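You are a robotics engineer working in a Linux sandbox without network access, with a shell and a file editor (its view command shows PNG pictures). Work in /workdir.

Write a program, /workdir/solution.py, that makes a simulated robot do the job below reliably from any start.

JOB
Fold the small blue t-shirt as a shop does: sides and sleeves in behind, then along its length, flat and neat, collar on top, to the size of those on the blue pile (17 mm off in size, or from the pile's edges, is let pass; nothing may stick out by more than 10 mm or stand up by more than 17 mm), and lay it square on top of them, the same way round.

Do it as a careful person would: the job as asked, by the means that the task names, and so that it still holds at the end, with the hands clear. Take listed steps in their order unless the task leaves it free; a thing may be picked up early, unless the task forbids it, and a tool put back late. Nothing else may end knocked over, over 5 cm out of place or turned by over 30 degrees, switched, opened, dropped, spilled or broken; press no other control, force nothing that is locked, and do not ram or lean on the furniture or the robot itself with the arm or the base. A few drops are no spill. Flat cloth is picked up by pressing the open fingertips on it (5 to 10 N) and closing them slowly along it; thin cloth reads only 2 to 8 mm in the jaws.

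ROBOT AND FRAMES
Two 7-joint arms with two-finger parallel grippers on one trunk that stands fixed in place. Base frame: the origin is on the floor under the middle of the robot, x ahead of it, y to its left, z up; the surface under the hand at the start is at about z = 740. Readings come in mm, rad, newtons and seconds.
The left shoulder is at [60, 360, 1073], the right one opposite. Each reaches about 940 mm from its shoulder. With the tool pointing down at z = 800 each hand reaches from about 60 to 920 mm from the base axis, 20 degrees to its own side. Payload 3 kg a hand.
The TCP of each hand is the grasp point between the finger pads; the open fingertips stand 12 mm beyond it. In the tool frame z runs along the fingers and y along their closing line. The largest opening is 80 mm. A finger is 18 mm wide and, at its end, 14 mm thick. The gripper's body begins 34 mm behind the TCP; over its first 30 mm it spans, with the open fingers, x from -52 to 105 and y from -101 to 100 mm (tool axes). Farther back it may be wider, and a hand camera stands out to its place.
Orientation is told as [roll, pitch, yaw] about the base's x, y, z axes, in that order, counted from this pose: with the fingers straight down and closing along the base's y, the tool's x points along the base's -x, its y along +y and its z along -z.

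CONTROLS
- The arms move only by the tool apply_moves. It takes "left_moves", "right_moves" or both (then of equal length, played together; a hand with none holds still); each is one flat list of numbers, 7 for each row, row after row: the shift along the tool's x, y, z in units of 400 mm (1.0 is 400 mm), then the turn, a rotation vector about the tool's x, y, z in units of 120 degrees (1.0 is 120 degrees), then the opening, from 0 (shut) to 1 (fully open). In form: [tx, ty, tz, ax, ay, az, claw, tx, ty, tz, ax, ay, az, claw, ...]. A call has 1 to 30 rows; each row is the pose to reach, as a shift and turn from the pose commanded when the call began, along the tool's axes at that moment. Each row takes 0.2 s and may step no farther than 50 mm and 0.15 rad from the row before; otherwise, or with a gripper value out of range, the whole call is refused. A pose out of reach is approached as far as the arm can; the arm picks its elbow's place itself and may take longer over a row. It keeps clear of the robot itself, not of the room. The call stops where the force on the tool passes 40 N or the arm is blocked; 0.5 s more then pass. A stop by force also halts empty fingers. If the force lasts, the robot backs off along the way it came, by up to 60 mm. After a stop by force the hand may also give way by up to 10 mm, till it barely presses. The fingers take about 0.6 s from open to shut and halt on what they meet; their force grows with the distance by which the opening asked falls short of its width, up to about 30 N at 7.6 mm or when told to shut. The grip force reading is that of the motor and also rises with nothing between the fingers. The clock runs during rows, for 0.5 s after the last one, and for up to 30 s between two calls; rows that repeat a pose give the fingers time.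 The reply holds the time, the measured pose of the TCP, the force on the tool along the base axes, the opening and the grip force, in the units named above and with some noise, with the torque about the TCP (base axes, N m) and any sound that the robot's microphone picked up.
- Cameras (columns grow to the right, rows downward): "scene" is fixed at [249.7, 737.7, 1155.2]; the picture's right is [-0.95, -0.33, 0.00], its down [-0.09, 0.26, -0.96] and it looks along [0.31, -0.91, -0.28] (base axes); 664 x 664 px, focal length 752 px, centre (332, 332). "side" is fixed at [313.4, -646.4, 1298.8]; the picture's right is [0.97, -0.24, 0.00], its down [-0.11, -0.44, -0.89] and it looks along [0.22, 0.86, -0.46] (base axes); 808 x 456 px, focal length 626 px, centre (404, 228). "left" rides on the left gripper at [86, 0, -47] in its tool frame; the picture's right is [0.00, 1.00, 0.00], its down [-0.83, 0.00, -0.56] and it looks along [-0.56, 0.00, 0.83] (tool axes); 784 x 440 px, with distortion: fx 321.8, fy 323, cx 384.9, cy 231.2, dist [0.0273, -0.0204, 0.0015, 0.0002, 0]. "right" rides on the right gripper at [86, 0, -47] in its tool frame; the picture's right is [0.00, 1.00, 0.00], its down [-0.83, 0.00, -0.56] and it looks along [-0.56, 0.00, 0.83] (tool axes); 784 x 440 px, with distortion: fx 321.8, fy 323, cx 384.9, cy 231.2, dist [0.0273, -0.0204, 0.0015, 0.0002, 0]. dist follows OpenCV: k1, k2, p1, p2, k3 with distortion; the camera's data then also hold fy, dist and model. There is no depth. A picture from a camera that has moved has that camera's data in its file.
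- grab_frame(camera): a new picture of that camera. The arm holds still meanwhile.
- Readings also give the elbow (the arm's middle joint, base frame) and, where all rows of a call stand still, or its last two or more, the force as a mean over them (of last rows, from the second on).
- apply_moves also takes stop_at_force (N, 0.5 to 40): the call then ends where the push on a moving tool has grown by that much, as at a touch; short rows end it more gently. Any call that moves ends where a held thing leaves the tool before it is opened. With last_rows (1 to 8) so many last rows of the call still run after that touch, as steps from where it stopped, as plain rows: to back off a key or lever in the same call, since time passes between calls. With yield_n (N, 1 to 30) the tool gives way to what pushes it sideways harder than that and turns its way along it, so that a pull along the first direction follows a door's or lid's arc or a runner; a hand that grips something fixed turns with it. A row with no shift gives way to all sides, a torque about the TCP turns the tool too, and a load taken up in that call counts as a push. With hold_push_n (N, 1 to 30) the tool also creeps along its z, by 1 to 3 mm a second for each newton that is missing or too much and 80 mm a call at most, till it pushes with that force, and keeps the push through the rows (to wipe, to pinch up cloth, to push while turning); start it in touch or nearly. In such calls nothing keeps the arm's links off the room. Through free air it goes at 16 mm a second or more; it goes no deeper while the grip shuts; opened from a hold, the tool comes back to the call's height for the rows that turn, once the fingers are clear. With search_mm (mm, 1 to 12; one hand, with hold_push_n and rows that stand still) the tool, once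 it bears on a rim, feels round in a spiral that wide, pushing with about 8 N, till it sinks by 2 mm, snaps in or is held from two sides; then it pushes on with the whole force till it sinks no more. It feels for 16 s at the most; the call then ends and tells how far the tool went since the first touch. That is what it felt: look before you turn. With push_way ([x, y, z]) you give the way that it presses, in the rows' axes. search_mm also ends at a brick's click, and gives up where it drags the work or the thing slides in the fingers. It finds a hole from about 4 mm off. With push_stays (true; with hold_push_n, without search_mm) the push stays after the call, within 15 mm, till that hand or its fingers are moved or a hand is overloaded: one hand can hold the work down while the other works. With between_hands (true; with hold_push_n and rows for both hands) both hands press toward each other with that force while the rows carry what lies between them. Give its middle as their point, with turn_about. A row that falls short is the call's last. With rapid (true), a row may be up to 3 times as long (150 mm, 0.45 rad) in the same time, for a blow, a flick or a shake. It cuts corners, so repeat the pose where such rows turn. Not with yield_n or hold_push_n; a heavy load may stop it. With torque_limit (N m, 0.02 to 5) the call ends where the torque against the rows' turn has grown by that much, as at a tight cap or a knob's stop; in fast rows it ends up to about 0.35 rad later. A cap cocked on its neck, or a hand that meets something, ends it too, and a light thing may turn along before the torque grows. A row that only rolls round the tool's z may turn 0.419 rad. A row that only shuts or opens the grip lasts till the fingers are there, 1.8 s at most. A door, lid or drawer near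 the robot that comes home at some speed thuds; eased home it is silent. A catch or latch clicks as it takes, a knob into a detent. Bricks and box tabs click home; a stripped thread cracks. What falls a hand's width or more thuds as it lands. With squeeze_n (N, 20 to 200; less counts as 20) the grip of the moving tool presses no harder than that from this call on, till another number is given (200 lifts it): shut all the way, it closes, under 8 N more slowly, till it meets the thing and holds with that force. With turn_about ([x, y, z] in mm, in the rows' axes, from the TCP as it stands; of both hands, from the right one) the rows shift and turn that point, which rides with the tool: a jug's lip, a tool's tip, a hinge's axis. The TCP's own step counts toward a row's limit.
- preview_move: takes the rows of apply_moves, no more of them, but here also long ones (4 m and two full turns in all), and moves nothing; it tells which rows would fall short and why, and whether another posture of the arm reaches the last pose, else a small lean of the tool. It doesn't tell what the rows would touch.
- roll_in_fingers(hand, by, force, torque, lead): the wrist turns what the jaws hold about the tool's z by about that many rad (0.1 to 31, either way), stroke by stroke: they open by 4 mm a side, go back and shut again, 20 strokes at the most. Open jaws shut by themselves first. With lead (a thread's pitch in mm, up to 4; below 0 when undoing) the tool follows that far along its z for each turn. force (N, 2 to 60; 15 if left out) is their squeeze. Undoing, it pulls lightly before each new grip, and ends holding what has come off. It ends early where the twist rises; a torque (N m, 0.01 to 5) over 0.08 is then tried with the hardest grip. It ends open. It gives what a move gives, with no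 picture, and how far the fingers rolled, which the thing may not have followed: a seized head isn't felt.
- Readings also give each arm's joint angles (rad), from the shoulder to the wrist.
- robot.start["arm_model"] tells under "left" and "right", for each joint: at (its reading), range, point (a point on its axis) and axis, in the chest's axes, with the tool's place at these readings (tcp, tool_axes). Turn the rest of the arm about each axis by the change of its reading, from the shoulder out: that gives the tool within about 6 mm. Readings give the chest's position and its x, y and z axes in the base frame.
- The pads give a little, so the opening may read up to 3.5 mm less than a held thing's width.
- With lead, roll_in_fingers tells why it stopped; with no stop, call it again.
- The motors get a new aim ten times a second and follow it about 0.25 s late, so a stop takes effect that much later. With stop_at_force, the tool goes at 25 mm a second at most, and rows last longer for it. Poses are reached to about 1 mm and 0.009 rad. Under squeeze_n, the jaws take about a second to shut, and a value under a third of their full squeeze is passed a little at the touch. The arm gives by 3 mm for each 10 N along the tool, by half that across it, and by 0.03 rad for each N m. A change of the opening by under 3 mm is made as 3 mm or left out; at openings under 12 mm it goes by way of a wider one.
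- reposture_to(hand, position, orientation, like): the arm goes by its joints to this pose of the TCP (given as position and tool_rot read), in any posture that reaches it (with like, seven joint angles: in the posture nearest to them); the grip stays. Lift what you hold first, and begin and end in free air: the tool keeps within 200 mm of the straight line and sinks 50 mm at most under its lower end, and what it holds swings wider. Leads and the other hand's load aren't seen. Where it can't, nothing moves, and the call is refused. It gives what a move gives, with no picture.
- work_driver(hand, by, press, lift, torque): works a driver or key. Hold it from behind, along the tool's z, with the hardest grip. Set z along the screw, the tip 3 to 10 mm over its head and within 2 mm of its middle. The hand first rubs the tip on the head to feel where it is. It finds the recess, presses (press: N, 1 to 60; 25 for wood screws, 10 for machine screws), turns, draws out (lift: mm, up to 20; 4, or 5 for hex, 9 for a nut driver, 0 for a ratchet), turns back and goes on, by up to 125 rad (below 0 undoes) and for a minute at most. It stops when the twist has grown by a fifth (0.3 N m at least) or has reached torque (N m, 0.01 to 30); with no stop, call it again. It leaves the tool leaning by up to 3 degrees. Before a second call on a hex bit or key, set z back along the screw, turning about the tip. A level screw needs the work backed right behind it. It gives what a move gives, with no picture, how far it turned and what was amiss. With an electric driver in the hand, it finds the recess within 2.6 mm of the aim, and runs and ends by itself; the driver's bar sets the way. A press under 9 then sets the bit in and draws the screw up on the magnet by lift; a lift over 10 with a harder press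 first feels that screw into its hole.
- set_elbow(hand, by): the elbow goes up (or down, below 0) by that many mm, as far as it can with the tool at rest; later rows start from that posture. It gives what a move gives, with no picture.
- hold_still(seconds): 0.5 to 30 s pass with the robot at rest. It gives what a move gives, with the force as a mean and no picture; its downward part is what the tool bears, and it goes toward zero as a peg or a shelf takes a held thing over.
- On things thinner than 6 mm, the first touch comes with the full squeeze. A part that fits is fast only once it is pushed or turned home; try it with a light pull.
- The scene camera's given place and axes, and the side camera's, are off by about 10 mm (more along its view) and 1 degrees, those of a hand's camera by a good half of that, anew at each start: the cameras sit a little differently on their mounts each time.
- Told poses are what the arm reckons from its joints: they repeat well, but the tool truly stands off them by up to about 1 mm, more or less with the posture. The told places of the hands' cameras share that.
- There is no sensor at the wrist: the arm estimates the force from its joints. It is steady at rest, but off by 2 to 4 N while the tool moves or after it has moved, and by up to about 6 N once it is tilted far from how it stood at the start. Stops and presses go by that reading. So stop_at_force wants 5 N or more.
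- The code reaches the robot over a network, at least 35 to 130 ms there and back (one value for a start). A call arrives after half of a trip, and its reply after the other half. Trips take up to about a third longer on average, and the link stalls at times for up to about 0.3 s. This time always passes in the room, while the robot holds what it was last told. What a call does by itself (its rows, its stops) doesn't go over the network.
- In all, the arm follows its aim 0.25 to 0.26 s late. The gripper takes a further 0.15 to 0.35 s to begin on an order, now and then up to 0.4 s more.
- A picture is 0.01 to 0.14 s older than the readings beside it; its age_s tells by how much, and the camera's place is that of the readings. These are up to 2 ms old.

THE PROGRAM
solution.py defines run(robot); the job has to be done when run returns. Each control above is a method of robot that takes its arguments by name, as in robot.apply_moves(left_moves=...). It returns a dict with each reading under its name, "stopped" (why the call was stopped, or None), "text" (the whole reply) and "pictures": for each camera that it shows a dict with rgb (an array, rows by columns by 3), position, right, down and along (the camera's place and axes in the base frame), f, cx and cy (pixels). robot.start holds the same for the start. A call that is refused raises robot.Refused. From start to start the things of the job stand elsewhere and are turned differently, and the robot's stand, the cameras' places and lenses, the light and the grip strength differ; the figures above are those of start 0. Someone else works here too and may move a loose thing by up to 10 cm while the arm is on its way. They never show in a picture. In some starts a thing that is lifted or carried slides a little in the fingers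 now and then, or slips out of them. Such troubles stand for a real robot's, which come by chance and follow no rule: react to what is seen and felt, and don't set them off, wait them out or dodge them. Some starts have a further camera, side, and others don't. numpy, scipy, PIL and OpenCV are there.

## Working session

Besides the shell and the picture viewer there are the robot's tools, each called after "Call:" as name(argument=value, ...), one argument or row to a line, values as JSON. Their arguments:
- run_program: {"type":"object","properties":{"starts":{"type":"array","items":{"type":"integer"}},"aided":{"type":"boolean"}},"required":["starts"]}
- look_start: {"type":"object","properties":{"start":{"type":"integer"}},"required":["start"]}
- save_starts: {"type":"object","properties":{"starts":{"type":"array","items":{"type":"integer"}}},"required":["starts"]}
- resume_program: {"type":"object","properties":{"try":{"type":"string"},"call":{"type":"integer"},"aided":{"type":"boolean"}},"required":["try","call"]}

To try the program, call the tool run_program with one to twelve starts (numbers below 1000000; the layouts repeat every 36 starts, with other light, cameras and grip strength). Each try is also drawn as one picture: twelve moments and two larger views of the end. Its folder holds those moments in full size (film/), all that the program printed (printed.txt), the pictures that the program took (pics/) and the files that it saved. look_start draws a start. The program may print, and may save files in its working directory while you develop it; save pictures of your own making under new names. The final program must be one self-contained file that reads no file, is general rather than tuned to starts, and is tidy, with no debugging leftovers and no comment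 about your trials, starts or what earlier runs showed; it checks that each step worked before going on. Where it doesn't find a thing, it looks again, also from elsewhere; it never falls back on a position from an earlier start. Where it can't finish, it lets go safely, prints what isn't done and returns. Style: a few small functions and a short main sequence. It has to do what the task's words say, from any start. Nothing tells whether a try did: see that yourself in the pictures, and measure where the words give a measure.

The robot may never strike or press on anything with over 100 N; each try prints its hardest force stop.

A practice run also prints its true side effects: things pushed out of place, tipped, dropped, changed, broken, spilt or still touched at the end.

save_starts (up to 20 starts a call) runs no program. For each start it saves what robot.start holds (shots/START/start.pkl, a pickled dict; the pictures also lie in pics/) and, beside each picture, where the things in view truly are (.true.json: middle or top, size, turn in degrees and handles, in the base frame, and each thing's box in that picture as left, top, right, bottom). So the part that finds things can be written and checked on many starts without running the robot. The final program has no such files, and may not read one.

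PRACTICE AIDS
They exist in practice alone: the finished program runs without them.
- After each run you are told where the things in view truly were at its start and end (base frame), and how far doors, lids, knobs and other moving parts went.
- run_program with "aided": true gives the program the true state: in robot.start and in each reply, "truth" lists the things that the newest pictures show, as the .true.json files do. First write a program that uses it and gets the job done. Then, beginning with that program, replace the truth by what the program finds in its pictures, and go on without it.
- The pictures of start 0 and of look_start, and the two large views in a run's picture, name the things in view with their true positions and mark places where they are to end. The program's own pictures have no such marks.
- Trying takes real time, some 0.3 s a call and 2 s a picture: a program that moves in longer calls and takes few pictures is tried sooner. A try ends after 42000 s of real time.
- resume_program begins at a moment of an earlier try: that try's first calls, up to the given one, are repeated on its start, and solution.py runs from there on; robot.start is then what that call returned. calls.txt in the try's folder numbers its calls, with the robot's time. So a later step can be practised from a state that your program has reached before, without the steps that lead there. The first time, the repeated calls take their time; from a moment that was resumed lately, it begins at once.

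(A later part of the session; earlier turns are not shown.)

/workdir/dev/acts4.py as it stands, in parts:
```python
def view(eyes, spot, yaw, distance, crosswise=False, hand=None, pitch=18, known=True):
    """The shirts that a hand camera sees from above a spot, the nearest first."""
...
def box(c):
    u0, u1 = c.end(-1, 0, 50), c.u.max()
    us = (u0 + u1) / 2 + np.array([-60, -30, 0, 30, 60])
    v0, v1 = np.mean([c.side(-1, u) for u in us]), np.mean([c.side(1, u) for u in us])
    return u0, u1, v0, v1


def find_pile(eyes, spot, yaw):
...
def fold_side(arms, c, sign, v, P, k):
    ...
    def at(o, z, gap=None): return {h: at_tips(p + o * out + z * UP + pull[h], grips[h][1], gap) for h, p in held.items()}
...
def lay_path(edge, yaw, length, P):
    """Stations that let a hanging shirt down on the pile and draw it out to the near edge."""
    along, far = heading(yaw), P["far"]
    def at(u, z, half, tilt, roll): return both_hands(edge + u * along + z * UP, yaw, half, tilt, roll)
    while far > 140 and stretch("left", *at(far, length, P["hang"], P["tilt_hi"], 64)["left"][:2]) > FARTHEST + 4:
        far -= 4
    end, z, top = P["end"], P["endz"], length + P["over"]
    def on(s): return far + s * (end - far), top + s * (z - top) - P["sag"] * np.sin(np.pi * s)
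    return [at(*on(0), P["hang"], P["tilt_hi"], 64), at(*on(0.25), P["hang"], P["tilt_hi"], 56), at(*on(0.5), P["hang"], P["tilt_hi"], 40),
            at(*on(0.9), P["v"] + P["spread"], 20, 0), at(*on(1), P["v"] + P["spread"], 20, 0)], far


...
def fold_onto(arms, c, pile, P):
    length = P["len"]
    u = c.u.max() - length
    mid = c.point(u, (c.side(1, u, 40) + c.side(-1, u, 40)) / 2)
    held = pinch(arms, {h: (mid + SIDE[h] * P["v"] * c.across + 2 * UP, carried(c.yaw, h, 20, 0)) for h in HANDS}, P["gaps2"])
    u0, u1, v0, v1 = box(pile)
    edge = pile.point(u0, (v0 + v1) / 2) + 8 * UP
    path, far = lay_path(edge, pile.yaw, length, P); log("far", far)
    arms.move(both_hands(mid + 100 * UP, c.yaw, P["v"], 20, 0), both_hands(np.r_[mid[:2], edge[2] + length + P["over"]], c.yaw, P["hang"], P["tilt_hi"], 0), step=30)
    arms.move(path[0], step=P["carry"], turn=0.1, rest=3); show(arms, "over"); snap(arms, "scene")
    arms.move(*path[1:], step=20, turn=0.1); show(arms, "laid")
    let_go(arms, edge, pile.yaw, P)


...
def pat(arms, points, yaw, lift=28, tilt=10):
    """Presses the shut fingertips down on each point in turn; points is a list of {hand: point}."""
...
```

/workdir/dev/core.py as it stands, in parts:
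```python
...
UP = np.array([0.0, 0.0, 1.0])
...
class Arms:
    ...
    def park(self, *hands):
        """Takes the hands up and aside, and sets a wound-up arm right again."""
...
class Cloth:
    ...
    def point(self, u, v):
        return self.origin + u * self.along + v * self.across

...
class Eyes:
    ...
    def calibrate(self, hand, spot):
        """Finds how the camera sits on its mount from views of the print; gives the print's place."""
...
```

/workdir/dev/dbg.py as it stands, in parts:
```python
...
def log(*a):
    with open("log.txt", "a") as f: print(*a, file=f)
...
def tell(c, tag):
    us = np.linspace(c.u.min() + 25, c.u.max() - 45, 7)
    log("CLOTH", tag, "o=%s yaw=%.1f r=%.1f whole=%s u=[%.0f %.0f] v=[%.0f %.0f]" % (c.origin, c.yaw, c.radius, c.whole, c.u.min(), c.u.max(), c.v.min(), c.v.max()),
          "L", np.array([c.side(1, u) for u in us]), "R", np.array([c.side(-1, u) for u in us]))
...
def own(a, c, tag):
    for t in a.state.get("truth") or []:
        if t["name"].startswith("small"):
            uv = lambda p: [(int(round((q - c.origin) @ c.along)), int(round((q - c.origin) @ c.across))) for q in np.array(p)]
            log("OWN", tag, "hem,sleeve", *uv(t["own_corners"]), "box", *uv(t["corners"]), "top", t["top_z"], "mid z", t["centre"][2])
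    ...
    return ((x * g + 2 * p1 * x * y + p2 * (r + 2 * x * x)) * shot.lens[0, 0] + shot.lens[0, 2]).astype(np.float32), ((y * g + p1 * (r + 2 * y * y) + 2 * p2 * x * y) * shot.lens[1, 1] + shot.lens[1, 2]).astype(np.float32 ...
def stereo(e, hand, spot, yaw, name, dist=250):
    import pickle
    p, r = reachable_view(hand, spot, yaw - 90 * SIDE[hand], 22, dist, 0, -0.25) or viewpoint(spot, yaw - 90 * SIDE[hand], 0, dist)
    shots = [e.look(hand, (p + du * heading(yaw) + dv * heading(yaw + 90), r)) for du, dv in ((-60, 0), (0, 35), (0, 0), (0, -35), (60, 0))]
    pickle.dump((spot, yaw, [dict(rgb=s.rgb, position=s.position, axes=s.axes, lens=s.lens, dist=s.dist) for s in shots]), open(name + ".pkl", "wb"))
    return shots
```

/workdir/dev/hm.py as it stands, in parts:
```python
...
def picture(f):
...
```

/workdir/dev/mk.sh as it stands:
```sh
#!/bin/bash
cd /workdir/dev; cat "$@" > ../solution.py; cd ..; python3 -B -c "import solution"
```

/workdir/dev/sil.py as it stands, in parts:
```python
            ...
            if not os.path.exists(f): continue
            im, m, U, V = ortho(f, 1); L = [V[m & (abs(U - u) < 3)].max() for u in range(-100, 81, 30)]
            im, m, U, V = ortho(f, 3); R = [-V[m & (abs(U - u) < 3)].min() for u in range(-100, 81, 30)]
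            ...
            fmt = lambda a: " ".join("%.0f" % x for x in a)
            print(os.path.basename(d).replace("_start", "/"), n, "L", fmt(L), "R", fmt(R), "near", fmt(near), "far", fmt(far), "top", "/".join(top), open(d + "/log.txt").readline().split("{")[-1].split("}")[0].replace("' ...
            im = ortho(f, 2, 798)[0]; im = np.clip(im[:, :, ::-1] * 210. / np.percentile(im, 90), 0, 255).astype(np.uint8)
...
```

View /workdir/dev/m.png

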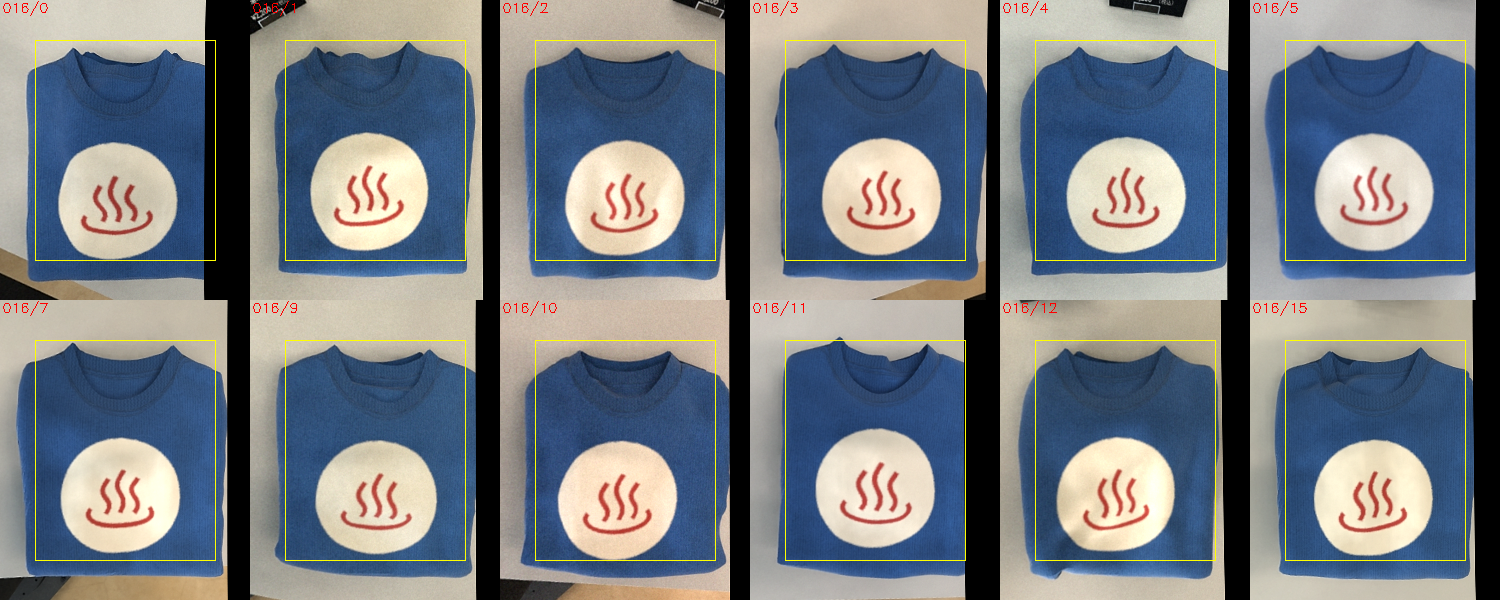

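```bash
cd /workdir/dev; cat > hang.py <<'EOF'
import cv2,glob,numpy as np,sys
T=[]
for d in sorted(glob.glob('../runs/'+sys.argv[1]+'*'),key=lambda d:int(d.split('start')[-1])):
    f=sorted(glob.glob(d+'/pics/*_scene.png'))[-1]; im=cv2.imread(f).astype(np.float32)
    b,g,r=cv2.split(im); m=((b-r)/(b+r+20)>0.16).astype(np.uint8); m=cv2.morphologyEx(m,cv2.MORPH_OPEN,np.ones((5,5)))
    n,l,st,c=cv2.connectedComponentsWithStats(m)
    if n<2: continue
    k=1+st[1:,4].argmax(); x,y,w,h=st[k,:4]; H=min(400,int(max(w,h)*1.35)); cx,cy=x+w//2,y+h//2-H//12
    p=np.pad(im,((300,300),(300,300),(0,0)))[cy-H//2+300:cy+H//2+300,cx-H*4//10+300:cx+H*4//10+300]
    p=np.clip((p/np.percentile(p,95))**0.7*240,0,255).astype(np.uint8); p=cv2.resize(p,(240,300),interpolation=cv2.INTER_CUBIC); cv2.putText(p,d.split('start')[-1],(2,14),0,0.5,(0,0,255),2); T.append(p)
while len(T)%6: T.append(np.zeros_like(T[0]))
cv2.imwrite('m.png',np.vstack([np.hstack(T[i:i+6]) for i in range(0,len(T),6)]))
EOF
python3 hang.py 016
```

```text
(no output)
```

View /workdir/dev/m.png

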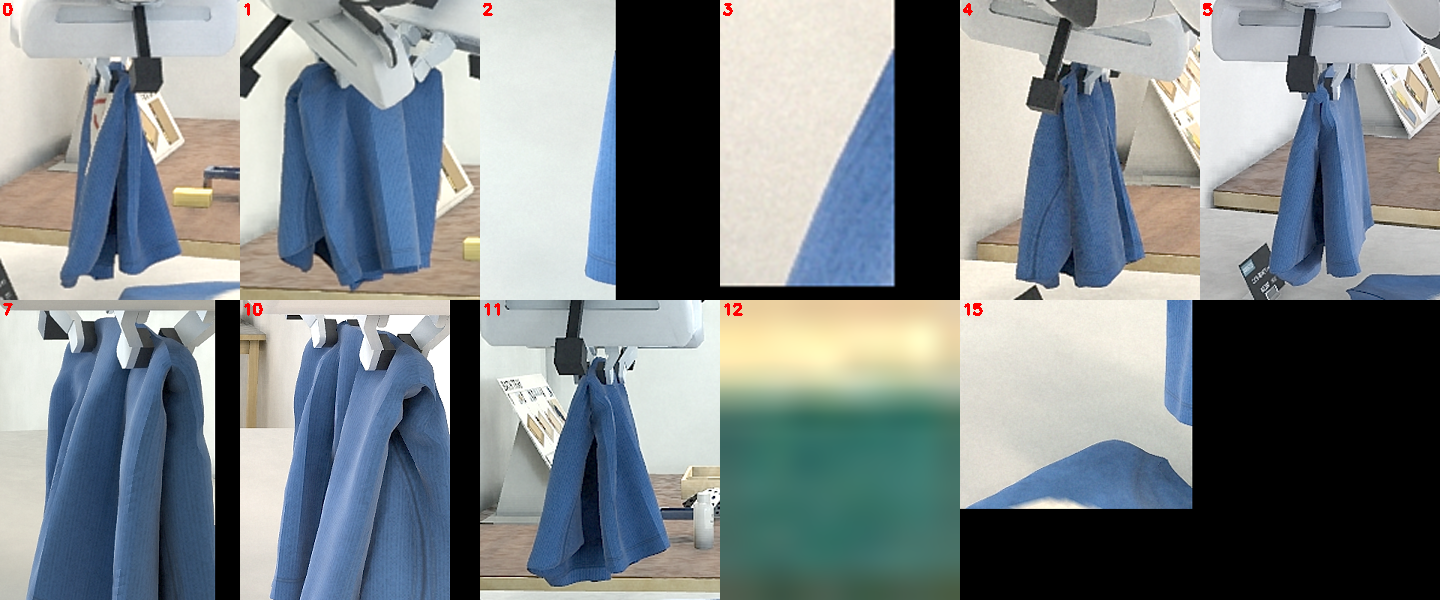

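```bash
cd /workdir/dev; python3 - <<'EOF'
s=open('acts4.py').read()
s=s.replace('''    end, z, top = P["end"], P["endz"], length + P["over"]
    def on(s): return far + s * (end - far), top + s * (z - top) - P["sag"] * np.sin(np.pi * s)
    return [at(*on(0), P["hang"], P["tilt_hi"], 64), at(*on(0.25)''','''    end, z, top = P["end"], P["endz"], 442 - length - P["dip"]
    def on(s): return far + s * (end - far), top + s * (z - top) - P["sag"] * np.sin(np.pi * s)
    return [at(far, length + P["over"], P["hang"], P["tilt_hi"], 64), at(*on(0), P["hang"], P["tilt_hi"], 64), at(*on(0.25)''')
s=s.replace('''step=P["carry"], turn=0.1, rest=3)''','''step=P["carry"], turn=0.14, rest=P["wait"])''')
s=s.replace('''at(*on(0.5), P["hang"], P["tilt_hi"], 40),''','''at(*on(0.5), P["hang"] if P["late"] else P["v"], P["tilt_hi"] if P["late"] else 20, 40),''')
open('acts4.py','w').write(s)
s=open('dbg.py').read()
s=s.replace("name, dist=250):","name, dist=300):").replace("22, dist, 0, -0.25)","22, dist, 0, -0.18)").replace("((-60, 0), (0, 35), (0, 0), (0, -35), (60, 0))","((-60, 0), (0, 40), (0, 0), (0, -40), (60, 0))")
s+='''
def start_number():
    import os
    return int(os.getcwd().split("start")[-1])
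def pile_frame(a, pile, tag):
    u0, u1, v0, v1 = box(pile)
    m = pile.point((u0 + u1) / 2, (v0 + v1) / 2)
    uv = lambda p: ["%d,%d" % (round((q - m) @ pile.along), round((q - m) @ pile.across)) for q in np.array(p)]
    T = a.state.get("truth") or []
    top = [(uv([t["centre"]])[0], round(t["yaw"] + 90 - pile.yaw)) for t in T if t["name"].startswith("folded") and t["centre"][2] > 760]
    for t in T:
        if t["name"].startswith("small") and tag != "start":
            log("ONPILE", tag, "own", *uv(t["own_corners"]), "box", *uv(t["corners"]), "neck", *uv([t["neck"]]), "top", t["top_z"] - 782, "mid", t["centre"][2] - 782, "pile", *[x for y in top for x in y])
    return m
'''
open('dbg.py','w').write(s)
s=open('sil.py').read()
s=s.replace('''top = re.findall(r"top (\\d+)\\.0 mid", open(d + "/log.txt").read())''','''T = open(d + "/log.txt").read(); top = re.findall(r"top (\\d+)\\.0 mid \\d", T); own = re.findall(r"ONPILE \\w+ own (.*?) box", T)[-1:]
            two = re.findall(r"CLOTH two.* L \\[(.*?)\\] R \\[(.*?)\\]", T); strip = [np.mean([abs(float(x)) for x in t.split()]) for t in two[0]] if two else []''')
s=s.replace('''"L", fmt(L)''','''"strip", fmt(strip), "L", fmt(L)''').replace('''"top", "/".join(top),''','''"top", "/".join(top), *own,''')
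s=s.replace("range(-100, 81, 30)","range(-95, 86, 45)")
open('sil.py','w').write(s)
EOF
cat > par.py <<'EOF'

BASE = {"v1": 90, "v2": 88.5, "top": (164, 170), "in": (155, 155), "drag": (5, 15), "drift": (0, 1), "taut": 8, "taper": 0, "gaps": [48, 45, 42, 38, 32, 22, 0],
        "len": 228, "v": 45, "hang": 41, "spread": 2, "tilt_hi": 28, "gaps2": [58, 55, 51, 46, 38, 26, 0], "far": 235, "over": 4, "dip": 14, "sag": 5, "end": 26, "endz": 30, "drop": 6,
        "carry": 25, "open": 36, "sweep": 15, "pat": 0, "wait": 3, "late": 1}
EOF
cat > e16.py <<'EOF'

VARY = [{}, dict(hang=45, tilt_hi=20), dict(hang=45, tilt_hi=28), dict(hang=41, tilt_hi=20), dict(v=36, hang=36, tilt_hi=20), dict(v=36, hang=36, tilt_hi=28),
        dict(hang=45, tilt_hi=36), dict(carry=45, wait=1), dict(late=0), dict(hang=43, tilt_hi=24, taper=-6, v1=87, v2=85.5), dict(dip=30), dict(hang=43, tilt_hi=24, gaps2=[76, 72, 67, 60, 50, 38, 26, 0])]

def run(robot):
    a = Arms(robot); e = Eyes(a)
    V = VARY[start_number() // 36]; P = {**BASE, **V}; log("layout", V)
    found = sorted(view(e, np.array([525, -110, 744.]), 0, 650, known=False), key=lambda c: -c.area)
    spot = e.calibrate("right", found[0].origin)
    pile = find_pile(e, found[1].origin * [1, 1, 0] + 778 * UP, found[1].yaw)
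    a.park("right")
    e.calibrate("left", spot)
    z = spot[2]
    c = view(e, np.r_[found[0].point(-70, 0)[:2], z], found[0].yaw, 620)[0]; tell(c, "flat")
    fold_side(a, c, 1, P["v1"], P, 0)
    c = view(e, c.point(-70, -10), c.yaw, 560)[0]; tell(c, "one"); own(a, c, "one")
    fold_side(a, c, -1, -P["v2"], P, 1)
    c = view(e, c.point(-60, 0) + 4 * UP, c.yaw, 380, True)[0]; tell(c, "two"); own(a, c, "two")
    fold_onto(a, c, pile, P)
    m = pile_frame(a, pile, "start")
    view(e, m + 20 * UP, pile.yaw, 330, True, "right"); pile_frame(a, pile, "laid")
    ring = [(-92, v) for v in (72, 36, 0, -36, -72)] + [(-50, -72), (-10, -70), (-10, -25), (30, -45), (35, 0), (30, 45), (-10, 25), (-10, 70), (-50, 72)]
    pat(a, [{"right": m + u * pile.along + v * pile.across + (20 if u < -20 else 24) * UP} for u, v in ring], pile.yaw, lift=34, tilt=0)
    stereo(e, "right", m + 25 * UP, pile.yaw, "h2"); pile_frame(a, pile, "patted")
EOF
./mk.sh core.py dbg.py acts4.py par.py e16.py
```

```text
(no output)
```

Call:
run_program(
  starts=[11,47,83,119,155,191,227,263,299,335,371,407],
  aided=true,
)

```text
start 11: the program ran to its end; ended at 183 s after 94 calls; force stops 0; side effects: none; picture: runs/017_start11/film.png
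truly, at the start (base frame, mm): small blue t-shirt middle [546.0, 100.0, 742.0], its own corners (two of the hem, then the upper outer ends) [[283.0, 211.0, 742.0], [357.0, -114.0, 742.0], [714.0, -120.0, 743.0], [601.0, 372.0, 743.0]], the middle of its top edge [744.0, 146.0, 742.0], 100% lying open; folded blue t-shirt middle [427.0, -350.0, 771.0], turned -92.0 degrees; folded blue t-shirt middle [437.0, -350.0, 750.0], turned -95.0 degrees
truly, at the end (base frame, mm): small blue t-shirt middle [416.0, -351.0, 793.0], its own corners (two of the hem, then the upper outer ends) [[513.0, -317.0, 788.0], [488.0, -448.0, 791.0], [478.0, -320.0, 795.0], [446.0, -355.0, 786.0]], the middle of its top edge [533.0, -345.0, 783.0], 30% lying open; folded blue t-shirt middle [427.0, -350.0, 771.0], turned -92.0 degrees; folded blue t-shirt middle [437.0, -350.0, 750.0], turned -95.0 degrees; price card middle [682.0, -320.0, 769.0], turned -90.0 degrees; card holder middle [684.0, -320.0, 760.0], turned -90.0 degrees

start 47: the program ran to its end; ended at 172 s after 92 calls; force stops 0; side effects: none; picture: runs/017_start47/film.png
truly, at the start (base frame, mm): small blue t-shirt middle [546.0, 101.0, 742.0], its own corners (two of the hem, then the upper outer ends) [[283.0, 211.0, 742.0], [358.0, -113.0, 742.0], [714.0, -120.0, 743.0], [601.0, 372.0, 743.0]], the middle of its top edge [744.0, 146.0, 742.0], 100% lying open; folded blue t-shirt middle [427.0, -350.0, 771.0], turned -92.0 degrees; folded blue t-shirt middle [437.0, -349.0, 750.0], turned -95.0 degrees; price card middle [682.0, -320.0, 769.0], turned -90.0 degrees; card holder middle [684.0, -320.0, 760.0], turned -90.0 degrees
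truly, at the end (base frame, mm): small blue t-shirt middle [418.0, -349.0, 793.0], its own corners (two of the hem, then the upper outer ends) [[520.0, -309.0, 788.0], [515.0, -411.0, 788.0], [464.0, -313.0, 796.0], [458.0, -343.0, 786.0]], the middle of its top edge [534.0, -349.0, 783.0], 29% lying open; folded blue t-shirt middle [427.0, -350.0, 771.0], turned -92.0 degrees; folded blue t-shirt middle [437.0, -349.0, 750.0], turned -95.0 degrees; price card middle [682.0, -320.0, 769.0], turned -90.0 degrees; card holder middle [684.0, -320.0, 760.0], turned -90.0 degrees

start 83: the program ran to its end; ended at 182 s after 94 calls; force stops 0; side effects: none; picture: runs/017_start83/film.png
truly, at the start (base frame, mm): small blue t-shirt middle [546.0, 101.0, 742.0], its own corners (two of the hem, then the upper outer ends) [[283.0, 211.0, 742.0], [358.0, -113.0, 742.0], [714.0, -120.0, 743.0], [601.0, 372.0, 743.0]], the middle of its top edge [744.0, 146.0, 742.0], 100% lying open; folded blue t-shirt middle [427.0, -350.0, 771.0], turned -92.0 degrees; folded blue t-shirt middle [437.0, -349.0, 750.0], turned -95.0 degrees; price card middle [682.0, -320.0, 769.0], turned -90.0 degrees; card holder middle [684.0, -320.0, 760.0], turned -90.0 degrees
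truly, at the end (base frame, mm): small blue t-shirt middle [417.0, -349.0, 794.0], its own corners (two of the hem, then the upper outer ends) [[513.0, -310.0, 786.0], [514.0, -393.0, 786.0], [452.0, -292.0, 799.0], [463.0, -372.0, 787.0]], the middle of its top edge [532.0, -350.0, 783.0], 28% lying open; folded blue t-shirt middle [427.0, -350.0, 771.0], turned -92.0 degrees; folded blue t-shirt middle [437.0, -349.0, 750.0], turned -95.0 degrees; price card middle [682.0, -320.0, 769.0], turned -90.0 degrees; card holder middle [684.0, -320.0, 760.0], turned -90.0 degrees

start 119: the program ran to its end; ended at 183 s after 94 calls; force stops 0; side effects: none; picture: runs/017_start119/film.png
truly, at the start (base frame, mm): small blue t-shirt middle [546.0, 100.0, 742.0], its own corners (two of the hem, then the upper outer ends) [[283.0, 211.0, 742.0], [357.0, -114.0, 742.0], [714.0, -120.0, 743.0], [601.0, 372.0, 743.0]], the middle of its top edge [744.0, 146.0, 742.0], 100% lying open; price card middle [682.0, -320.0, 769.0], turned -90.0 degrees; card holder middle [684.0, -320.0, 760.0], turned -90.0 degrees; folded blue t-shirt middle [427.0, -350.0, 771.0], turned -92.0 degrees; folded blue t-shirt middle [437.0, -350.0, 750.0], turned -95.0 degrees
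truly, at the end (base frame, mm): small blue t-shirt middle [408.0, -344.0, 794.0], its own corners (two of the hem, then the upper outer ends) [[493.0, -283.0, 786.0], [499.0, -388.0, 797.0], [455.0, -305.0, 803.0], [450.0, -353.0, 786.0]], the middle of its top edge [525.0, -336.0, 783.0], 28% lying open; folded blue t-shirt middle [427.0, -350.0, 771.0], turned -92.0 degrees; folded blue t-shirt middle [437.0, -350.0, 750.0], turned -95.0 degrees; price card middle [682.0, -320.0, 769.0], turned -90.0 degrees; card holder middle [684.0, -320.0, 760.0], turned -90.0 degrees

start 155: the program ran to its end; ended at 170 s after 94 calls; force stops 0; side effects: none; picture: runs/017_start155/film.png
truly, at the start (base frame, mm): small blue t-shirt middle [546.0, 101.0, 742.0], its own corners (two of the hem, then the upper outer ends) [[283.0, 211.0, 742.0], [358.0, -113.0, 742.0], [714.0, -120.0, 743.0], [601.0, 372.0, 743.0]], the middle of its top edge [744.0, 146.0, 742.0], 100% lying open; folded blue t-shirt middle [427.0, -350.0, 771.0], turned -92.0 degrees; folded blue t-shirt middle [437.0, -349.0, 750.0], turned -95.0 degrees
truly, at the end (base frame, mm): small blue t-shirt middle [415.0, -349.0, 793.0], its own corners (two of the hem, then the upper outer ends) [[518.0, -323.0, 789.0], [499.0, -400.0, 795.0], [459.0, -306.0, 795.0], [450.0, -360.0, 786.0]], the middle of its top edge [529.0, -340.0, 784.0], 28% lying open; folded blue t-shirt middle [427.0, -350.0, 771.0], turned -92.0 degrees; folded blue t-shirt middle [437.0, -349.0, 750.0], turned -95.0 degrees; price card middle [682.0, -320.0, 769.0], turned -90.0 degrees; card holder middle [684.0, -320.0, 760.0], turned -90.0 degrees

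start 191: the program ran to its end; ended at 171 s after 92 calls; force stops 0; side effects: none; picture: runs/017_start191/film.png
truly, at the start (base frame, mm): small blue t-shirt middle [546.0, 100.0, 742.0], its own corners (two of the hem, then the upper outer ends) [[283.0, 211.0, 742.0], [357.0, -114.0, 742.0], [714.0, -120.0, 743.0], [601.0, 372.0, 743.0]], the middle of its top edge [744.0, 146.0, 742.0], 100% lying open; price card middle [682.0, -320.0, 769.0], turned -90.0 degrees; card holder middle [684.0, -320.0, 760.0], turned -90.0 degrees; folded blue t-shirt middle [427.0, -350.0, 771.0], turned -92.0 degrees; folded blue t-shirt middle [437.0, -350.0, 750.0], turned -95.0 degrees
truly, at the end (base frame, mm): small blue t-shirt middle [421.0, -352.0, 793.0], its own corners (two of the hem, then the upper outer ends) [[524.0, -285.0, 786.0], [490.0, -407.0, 790.0], [479.0, -325.0, 799.0], [461.0, -386.0, 790.0]], the middle of its top edge [538.0, -357.0, 783.0], 30% lying open; folded blue t-shirt middle [427.0, -350.0, 771.0], turned -92.0 degrees; folded blue t-shirt middle [437.0, -350.0, 750.0], turned -95.0 degrees; price card middle [682.0, -320.0, 769.0], turned -90.0 degrees; card holder middle [684.0, -320.0, 760.0], turned -90.0 degrees

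start 227: the program ran to its end; ended at 180 s after 92 calls; force stops 0; side effects: none; picture: runs/017_start227/film.png
truly, at the start (base frame, mm): small blue t-shirt middle [546.0, 100.0, 742.0], its own corners (two of the hem, then the upper outer ends) [[283.0, 211.0, 742.0], [357.0, -114.0, 742.0], [714.0, -120.0, 743.0], [601.0, 372.0, 743.0]], the middle of its top edge [744.0, 146.0, 742.0], 100% lying open; price card middle [682.0, -320.0, 769.0], turned -90.0 degrees; card holder middle [684.0, -320.0, 760.0], turned -90.0 degrees; folded blue t-shirt middle [427.0, -350.0, 771.0], turned -92.0 degrees; folded blue t-shirt middle [437.0, -350.0, 750.0], turned -95.0 degrees
truly, at the end (base frame, mm): small blue t-shirt middle [418.0, -349.0, 794.0], its own corners (two of the hem, then the upper outer ends) [[513.0, -310.0, 786.0], [515.0, -418.0, 790.0], [466.0, -315.0, 798.0], [459.0, -364.0, 787.0]], the middle of its top edge [533.0, -356.0, 783.0], 29% lying open; folded blue t-shirt middle [427.0, -350.0, 771.0], turned -92.0 degrees; folded blue t-shirt middle [437.0, -350.0, 750.0], turned -95.0 degrees; price card middle [682.0, -320.0, 769.0], turned -90.0 degrees; card holder middle [684.0, -320.0, 760.0], turned -90.0 degrees

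start 263: the program ran to its end; ended at 172 s after 94 calls; force stops 0; side effects: none; picture: runs/017_start263/film.png
truly, at the start (base frame, mm): small blue t-shirt middle [546.0, 100.0, 742.0], its own corners (two of the hem, then the upper outer ends) [[283.0, 211.0, 742.0], [357.0, -114.0, 742.0], [714.0, -120.0, 743.0], [601.0, 372.0, 743.0]], the middle of its top edge [744.0, 146.0, 742.0], 100% lying open; price card middle [682.0, -320.0, 769.0], turned -90.0 degrees; card holder middle [684.0, -320.0, 760.0], turned -90.0 degrees; folded blue t-shirt middle [427.0, -350.0, 771.0], turned -92.0 degrees; folded blue t-shirt middle [437.0, -350.0, 750.0], turned -95.0 degrees
truly, at the end (base frame, mm): small blue t-shirt middle [413.0, -350.0, 795.0], its own corners (two of the hem, then the upper outer ends) [[497.0, -332.0, 787.0], [500.0, -372.0, 787.0], [454.0, -303.0, 796.0], [463.0, -360.0, 791.0]], the middle of its top edge [529.0, -361.0, 784.0], 28% lying open; folded blue t-shirt middle [427.0, -350.0, 771.0], turned -92.0 degrees; folded blue t-shirt middle [437.0, -350.0, 750.0], turned -95.0 degrees; price card middle [682.0, -320.0, 769.0], turned -90.0 degrees; card holder middle [684.0, -320.0, 760.0], turned -90.0 degrees

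start 299: the program ran to its end; ended at 177 s after 94 calls; force stops 0; side effects: none; picture: runs/017_start299/film.png
truly, at the start (base frame, mm): small blue t-shirt middle [546.0, 101.0, 742.0], its own corners (two of the hem, then the upper outer ends) [[283.0, 211.0, 742.0], [358.0, -113.0, 742.0], [714.0, -120.0, 743.0], [601.0, 372.0, 743.0]], the middle of its top edge [744.0, 146.0, 742.0], 100% lying open; folded blue t-shirt middle [427.0, -350.0, 771.0], turned -92.0 degrees; price card middle [682.0, -320.0, 769.0], turned -90.0 degrees; folded blue t-shirt middle [437.0, -349.0, 750.0], turned -95.0 degrees; card holder middle [684.0, -320.0, 760.0], turned -90.0 degrees
truly, at the end (base frame, mm): small blue t-shirt middle [416.0, -347.0, 794.0], its own corners (two of the hem, then the upper outer ends) [[513.0, -321.0, 790.0], [511.0, -377.0, 794.0], [449.0, -292.0, 802.0], [454.0, -398.0, 791.0]], the middle of its top edge [528.0, -347.0, 784.0], 27% lying open; folded blue t-shirt middle [427.0, -350.0, 771.0], turned -92.0 degrees; folded blue t-shirt middle [437.0, -349.0, 750.0], turned -95.0 degrees; price card middle [682.0, -320.0, 769.0], turned -90.0 degrees; card holder middle [684.0, -320.0, 760.0], turned -90.0 degrees

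start 335: the program ran to its end; ended at 183 s after 94 calls; force stops 0; side effects: none; picture: runs/017_start335/film.png
truly, at the start (base frame, mm): small blue t-shirt middle [546.0, 101.0, 742.0], its own corners (two of the hem, then the upper outer ends) [[283.0, 211.0, 742.0], [358.0, -113.0, 742.0], [714.0, -120.0, 743.0], [601.0, 372.0, 743.0]], the middle of its top edge [744.0, 146.0, 742.0], 100% lying open; folded blue t-shirt middle [427.0, -350.0, 771.0], turned -92.0 degrees; price card middle [682.0, -320.0, 769.0], turned -90.0 degrees; folded blue t-shirt middle [437.0, -349.0, 750.0], turned -95.0 degrees; card holder middle [684.0, -320.0, 760.0], turned -90.0 degrees
truly, at the end (base frame, mm): small blue t-shirt middle [420.0, -349.0, 793.0], its own corners (two of the hem, then the upper outer ends) [[522.0, -270.0, 783.0], [521.0, -430.0, 787.0], [457.0, -306.0, 795.0], [473.0, -389.0, 791.0]], the middle of its top edge [536.0, -356.0, 783.0], 30% lying open; folded blue t-shirt middle [427.0, -350.0, 771.0], turned -92.0 degrees; folded blue t-shirt middle [437.0, -349.0, 750.0], turned -95.0 degrees; price card middle [682.0, -320.0, 769.0], turned -90.0 degrees; card holder middle [684.0, -320.0, 760.0], turned -90.0 degrees

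start 371: the program ran to its end; ended at 176 s after 94 calls; force stops 0; side effects: none; picture: runs/017_start371/film.png
truly, at the start (base frame, mm): small blue t-shirt middle [546.0, 100.0, 742.0], its own corners (two of the hem, then the upper outer ends) [[283.0, 211.0, 742.0], [357.0, -114.0, 742.0], [714.0, -120.0, 743.0], [601.0, 372.0, 743.0]], the middle of its top edge [744.0, 146.0, 742.0], 100% lying open; price card middle [682.0, -320.0, 769.0], turned -90.0 degrees; folded blue t-shirt middle [427.0, -350.0, 771.0], turned -92.0 degrees; folded blue t-shirt middle [437.0, -350.0, 750.0], turned -95.0 degrees; card holder middle [684.0, -320.0, 760.0], turned -90.0 degrees
truly, at the end (base frame, mm): small blue t-shirt middle [422.0, -351.0, 795.0], its own corners (two of the hem, then the upper outer ends) [[525.0, -297.0, 783.0], [520.0, -423.0, 792.0], [464.0, -312.0, 805.0], [468.0, -394.0, 787.0]], the middle of its top edge [533.0, -357.0, 783.0], 28% lying open; folded blue t-shirt middle [427.0, -350.0, 771.0], turned -92.0 degrees; folded blue t-shirt middle [437.0, -350.0, 750.0], turned -95.0 degrees; price card middle [682.0, -320.0, 769.0], turned -90.0 degrees; card holder middle [684.0, -320.0, 760.0], turned -90.0 degrees

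start 407: the program ran to its end; ended at 196 s after 94 calls; force stops 0; side effects: none; picture: runs/017_start407/film.png
truly, at the start (base frame, mm): small blue t-shirt middle [546.0, 100.0, 742.0], its own corners (two of the hem, then the upper outer ends) [[283.0, 211.0, 742.0], [357.0, -114.0, 742.0], [714.0, -120.0, 743.0], [601.0, 372.0, 743.0]], the middle of its top edge [744.0, 146.0, 742.0], 100% lying open; folded blue t-shirt middle [427.0, -350.0, 771.0], turned -92.0 degrees; folded blue t-shirt middle [437.0, -350.0, 750.0], turned -95.0 degrees; price card middle [682.0, -320.0, 769.0], turned -90.0 degrees; card holder middle [684.0, -320.0, 760.0], turned -90.0 degrees
truly, at the end (base frame, mm): small blue t-shirt middle [403.0, -349.0, 793.0], its own corners (two of the hem, then the upper outer ends) [[507.0, -315.0, 788.0], [494.0, -402.0, 790.0], [444.0, -311.0, 805.0], [457.0, -386.0, 787.0]], the middle of its top edge [515.0, -346.0, 784.0], 28% lying open; folded blue t-shirt middle [427.0, -351.0, 771.0], turned -92.0 degrees; folded blue t-shirt middle [437.0, -350.0, 750.0], turned -95.0 degrees; price card middle [682.0, -320.0, 769.0], turned -90.0 degrees; card holder middle [684.0, -320.0, 760.0], turned -90.0 degrees
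```

```bash
cd /workdir/dev; python3 sil.py 017 h2; grep -h "SHORT\|Trace" ../runs/017*/log.txt | cut -c1-100 | sort | uniq -c | sort -rn | head -5
```

```text
017/11 h2 strip 86 91 L 96 93 91 89 86 R 86 98 107 110 91 near -111 -115 -115 far 122 119 top 37/30 86,34 65,-97 51,30 20,-6 
017/47 h2 strip 85 94 L 98 92 93 95 90 R 88 90 94 98 99 near -109 -114 -111 far 123 120 top 36/36 92,42 89,-60 36,37 30,7 hang=45, tilt_hi=20
017/83 h2 strip 86 87 L 89 88 88 92 89 R 91 91 90 91 87 near -111 -113 -111 far 118 120 top 35/31 84,42 88,-41 23,58 36,-21 hang=45, tilt_hi=28
017/119 h2 strip 81 94 L 90 94 102 100 99 R 86 88 87 88 84 near -123 -123 -115 far 111 118 top 43/34 66,67 74,-38 28,44 25,-4 hang=41, tilt_hi=20
017/155 h2 strip 85 94 L 88 90 93 97 98 R 88 88 90 94 92 near -114 -116 -108 far 110 117 top 43/30 91,32 75,-46 31,47 24,-8 v=36, hang=36, tilt_hi=20
017/191 h2 strip 83 91 L 88 87 91 93 94 R 87 94 99 104 107 near -103 -114 -112 far 127 122 top 42/33 96,69 65,-54 52,27 36,-34 v=36, hang=36, tilt_hi=28
017/227 h2 strip 87 90 L 97 94 93 95 89 R 87 91 98 102 104 near -108 -114 -112 far 122 117 top 37/29 87,41 91,-67 40,35 34,-14 hang=45, tilt_hi=36
017/263 h2 strip 87 85 L 90 88 86 89 84 R 92 93 94 93 89 near -114 -118 -113 far 119 117 top 39/34 71,21 75,-19 27,49 37,-8 carry=45, wait=1
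017/299 h2 strip 84 90 L 87 92 94 98 96 R 89 89 90 89 88 near -113 -115 -110 far 115 117 top 35/29 87,31 86,-25 23,59 29,-47 late=0
017/335 h2 strip 82 92 L 91 89 97 107 100 R 91 93 97 103 107 near -107 -115 -111 far 124 121 top 40/34 93,82 95,-78 29,45 46,-38 hang=43, tilt_hi=24, taper=-6, v1=87, v2=85.5
017/371 h2 strip 83 93 L 90 89 91 93 92 R 87 90 94 98 98 near -103 -110 -107 far 122 120 top 36/35 96,57 95,-69 36,40 42,-42 dip=30
017/407 h2 strip 82 92 L 88 92 97 99 86 R 88 93 95 95 84 near -121 -129 -125 far 111 106 top 42/31 81,38 70,-50 18,40 32,-35 hang=43, tilt_hi=24, gaps2=[76, 72, 67, 60, 50, 38, 26, 0]
      1 SHORT 6 [] [0.38, 0.73, 0.03, 1.41, -0.03, 1.02, 0.64] [0.67, -0.01, 0.21, 2.54, -0.0, 0.61, 0.65]
      1 SHORT 266 ['stops so far: 1', 'stopped in row 1 (left hand): the arm was blocked (arm near the other
```

View /workdir/dev/m.png

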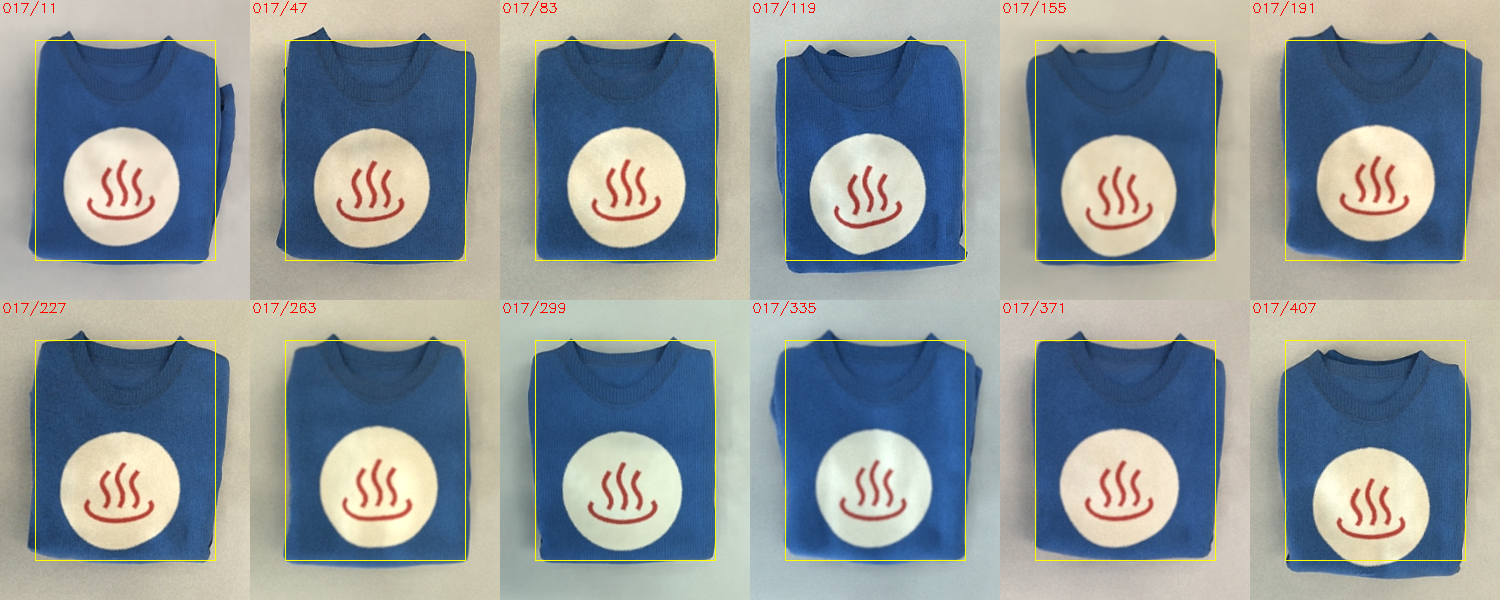

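```bash
cd /workdir/dev; grep -h -B2 -A3 "SHORT 266" ../runs/017*/log.txt | cut -c1-330; python3 - <<'EOF'
import hm, numpy as np, cv2, glob
ds=sorted(glob.glob('../runs/017*'),key=lambda d:int(d.split('start')[-1]))
T=[hm.picture(d+'/h2.pkl')[1] for d in ds]
cv2.imwrite('m.png',cv2.resize(np.vstack([np.hstack(T[:6]),np.hstack(T[6:])]),None,fx=0.85,fy=0.85,interpolation=cv2.INTER_AREA))
EOF
```

```text
pinched  t=128 rt=639 | l [529. 162. 759.] f=[-2. -1. 10.] w=7.7 | r [547.  73. 758.] f=[-2.  1.  8.] w=8.3 
far 235
SHORT 266 ['stops so far: 1', 'stopped in row 1 (left hand): the arm was blocked (arm near the other arm); the commanded pose is now the measured one'] [-0.23, 0.61, 0.56, 2.41, 0.24, 0.04, -1.39] [0.47, 0.78, 0.24, 1.87, 0.41, 0.39, -1.51]
over     t=134 rt=738 | l [ 552. -306. 1025.] f=[ 2.  0. -2.] w=7.4 | r [ 552. -399. 1024.] f=[-1.  1. -3.] w=8.0 
laid     t=138 rt=803 | l [ 344. -299.  823.] f=[ 0. -1.  0.] w=7.4 | r [ 342. -400.  823.] f=[0. 2. 0.] w=8.0 
open     t=145 rt=936 | l [ 333. -298.  818.] f=[ 1. -1. -1.] w=36.5 | r [ 333. -400.  818.] f=[1. 0. 0.] w=36.2 
```

View /workdir/dev/m.png

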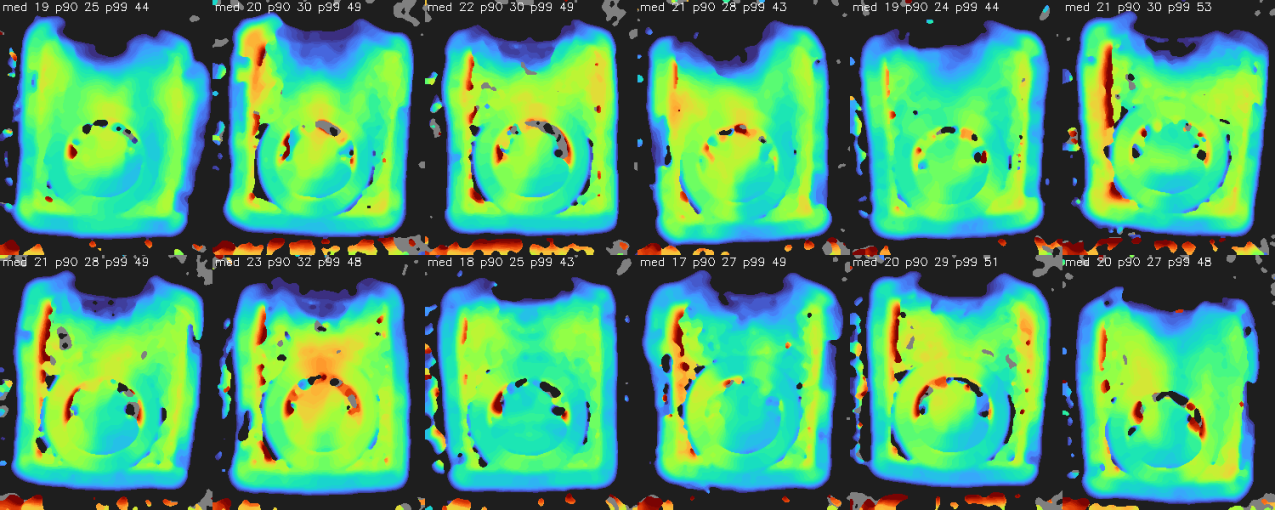

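```bash
cd /workdir/dev; python3 - <<'EOF'
s=open('e16.py').read()
i=s.index("VARY"); j=s.index("def run")
s=s[:i]+'''VARY = [dict(v=45, hang=45, tilt_hi=28), dict(v=52, hang=52, tilt_hi=24)]

'''+s[j:]
a=s.index("    ring ="); b=s.index("    stereo(")
s=s[:a]+'''    ring = [(-92, v) for v in (72, 36, 0, -36, -72)] + [(u, -70) for u in (-55, -18, 18, 52, 84)] + [(45, -30), (5, -30), (-20, 0), (25, 0), (5, 30), (45, 30)] + [(u, 70) for u in (84, 52, 18, -18, -55)]
    pat(a, [{"right": m + u * pile.along + v * pile.across + (22 if -30 < u < 70 else 19) * UP} for u, v in ring], pile.yaw, lift=34, tilt=0)
'''+s[b:]
open('e17.py','w').write(s)
s=open('par.py').read()
s=s.replace('"v1": 90, "v2": 88.5','"v1": 91, "v2": 87.5').replace('"taper": 0','"taper": 6').replace('"carry": 25','"carry": 35').replace('"wait": 3, "late": 1','"wait": 2, "late": 0').replace('"end": 26','"end": 25').replace('"len": 228','"len": 226')
open('par.py','w').write(s)
EOF
./mk.sh core.py dbg.py acts4.py par.py e17.py
```

```text
(no output)
```

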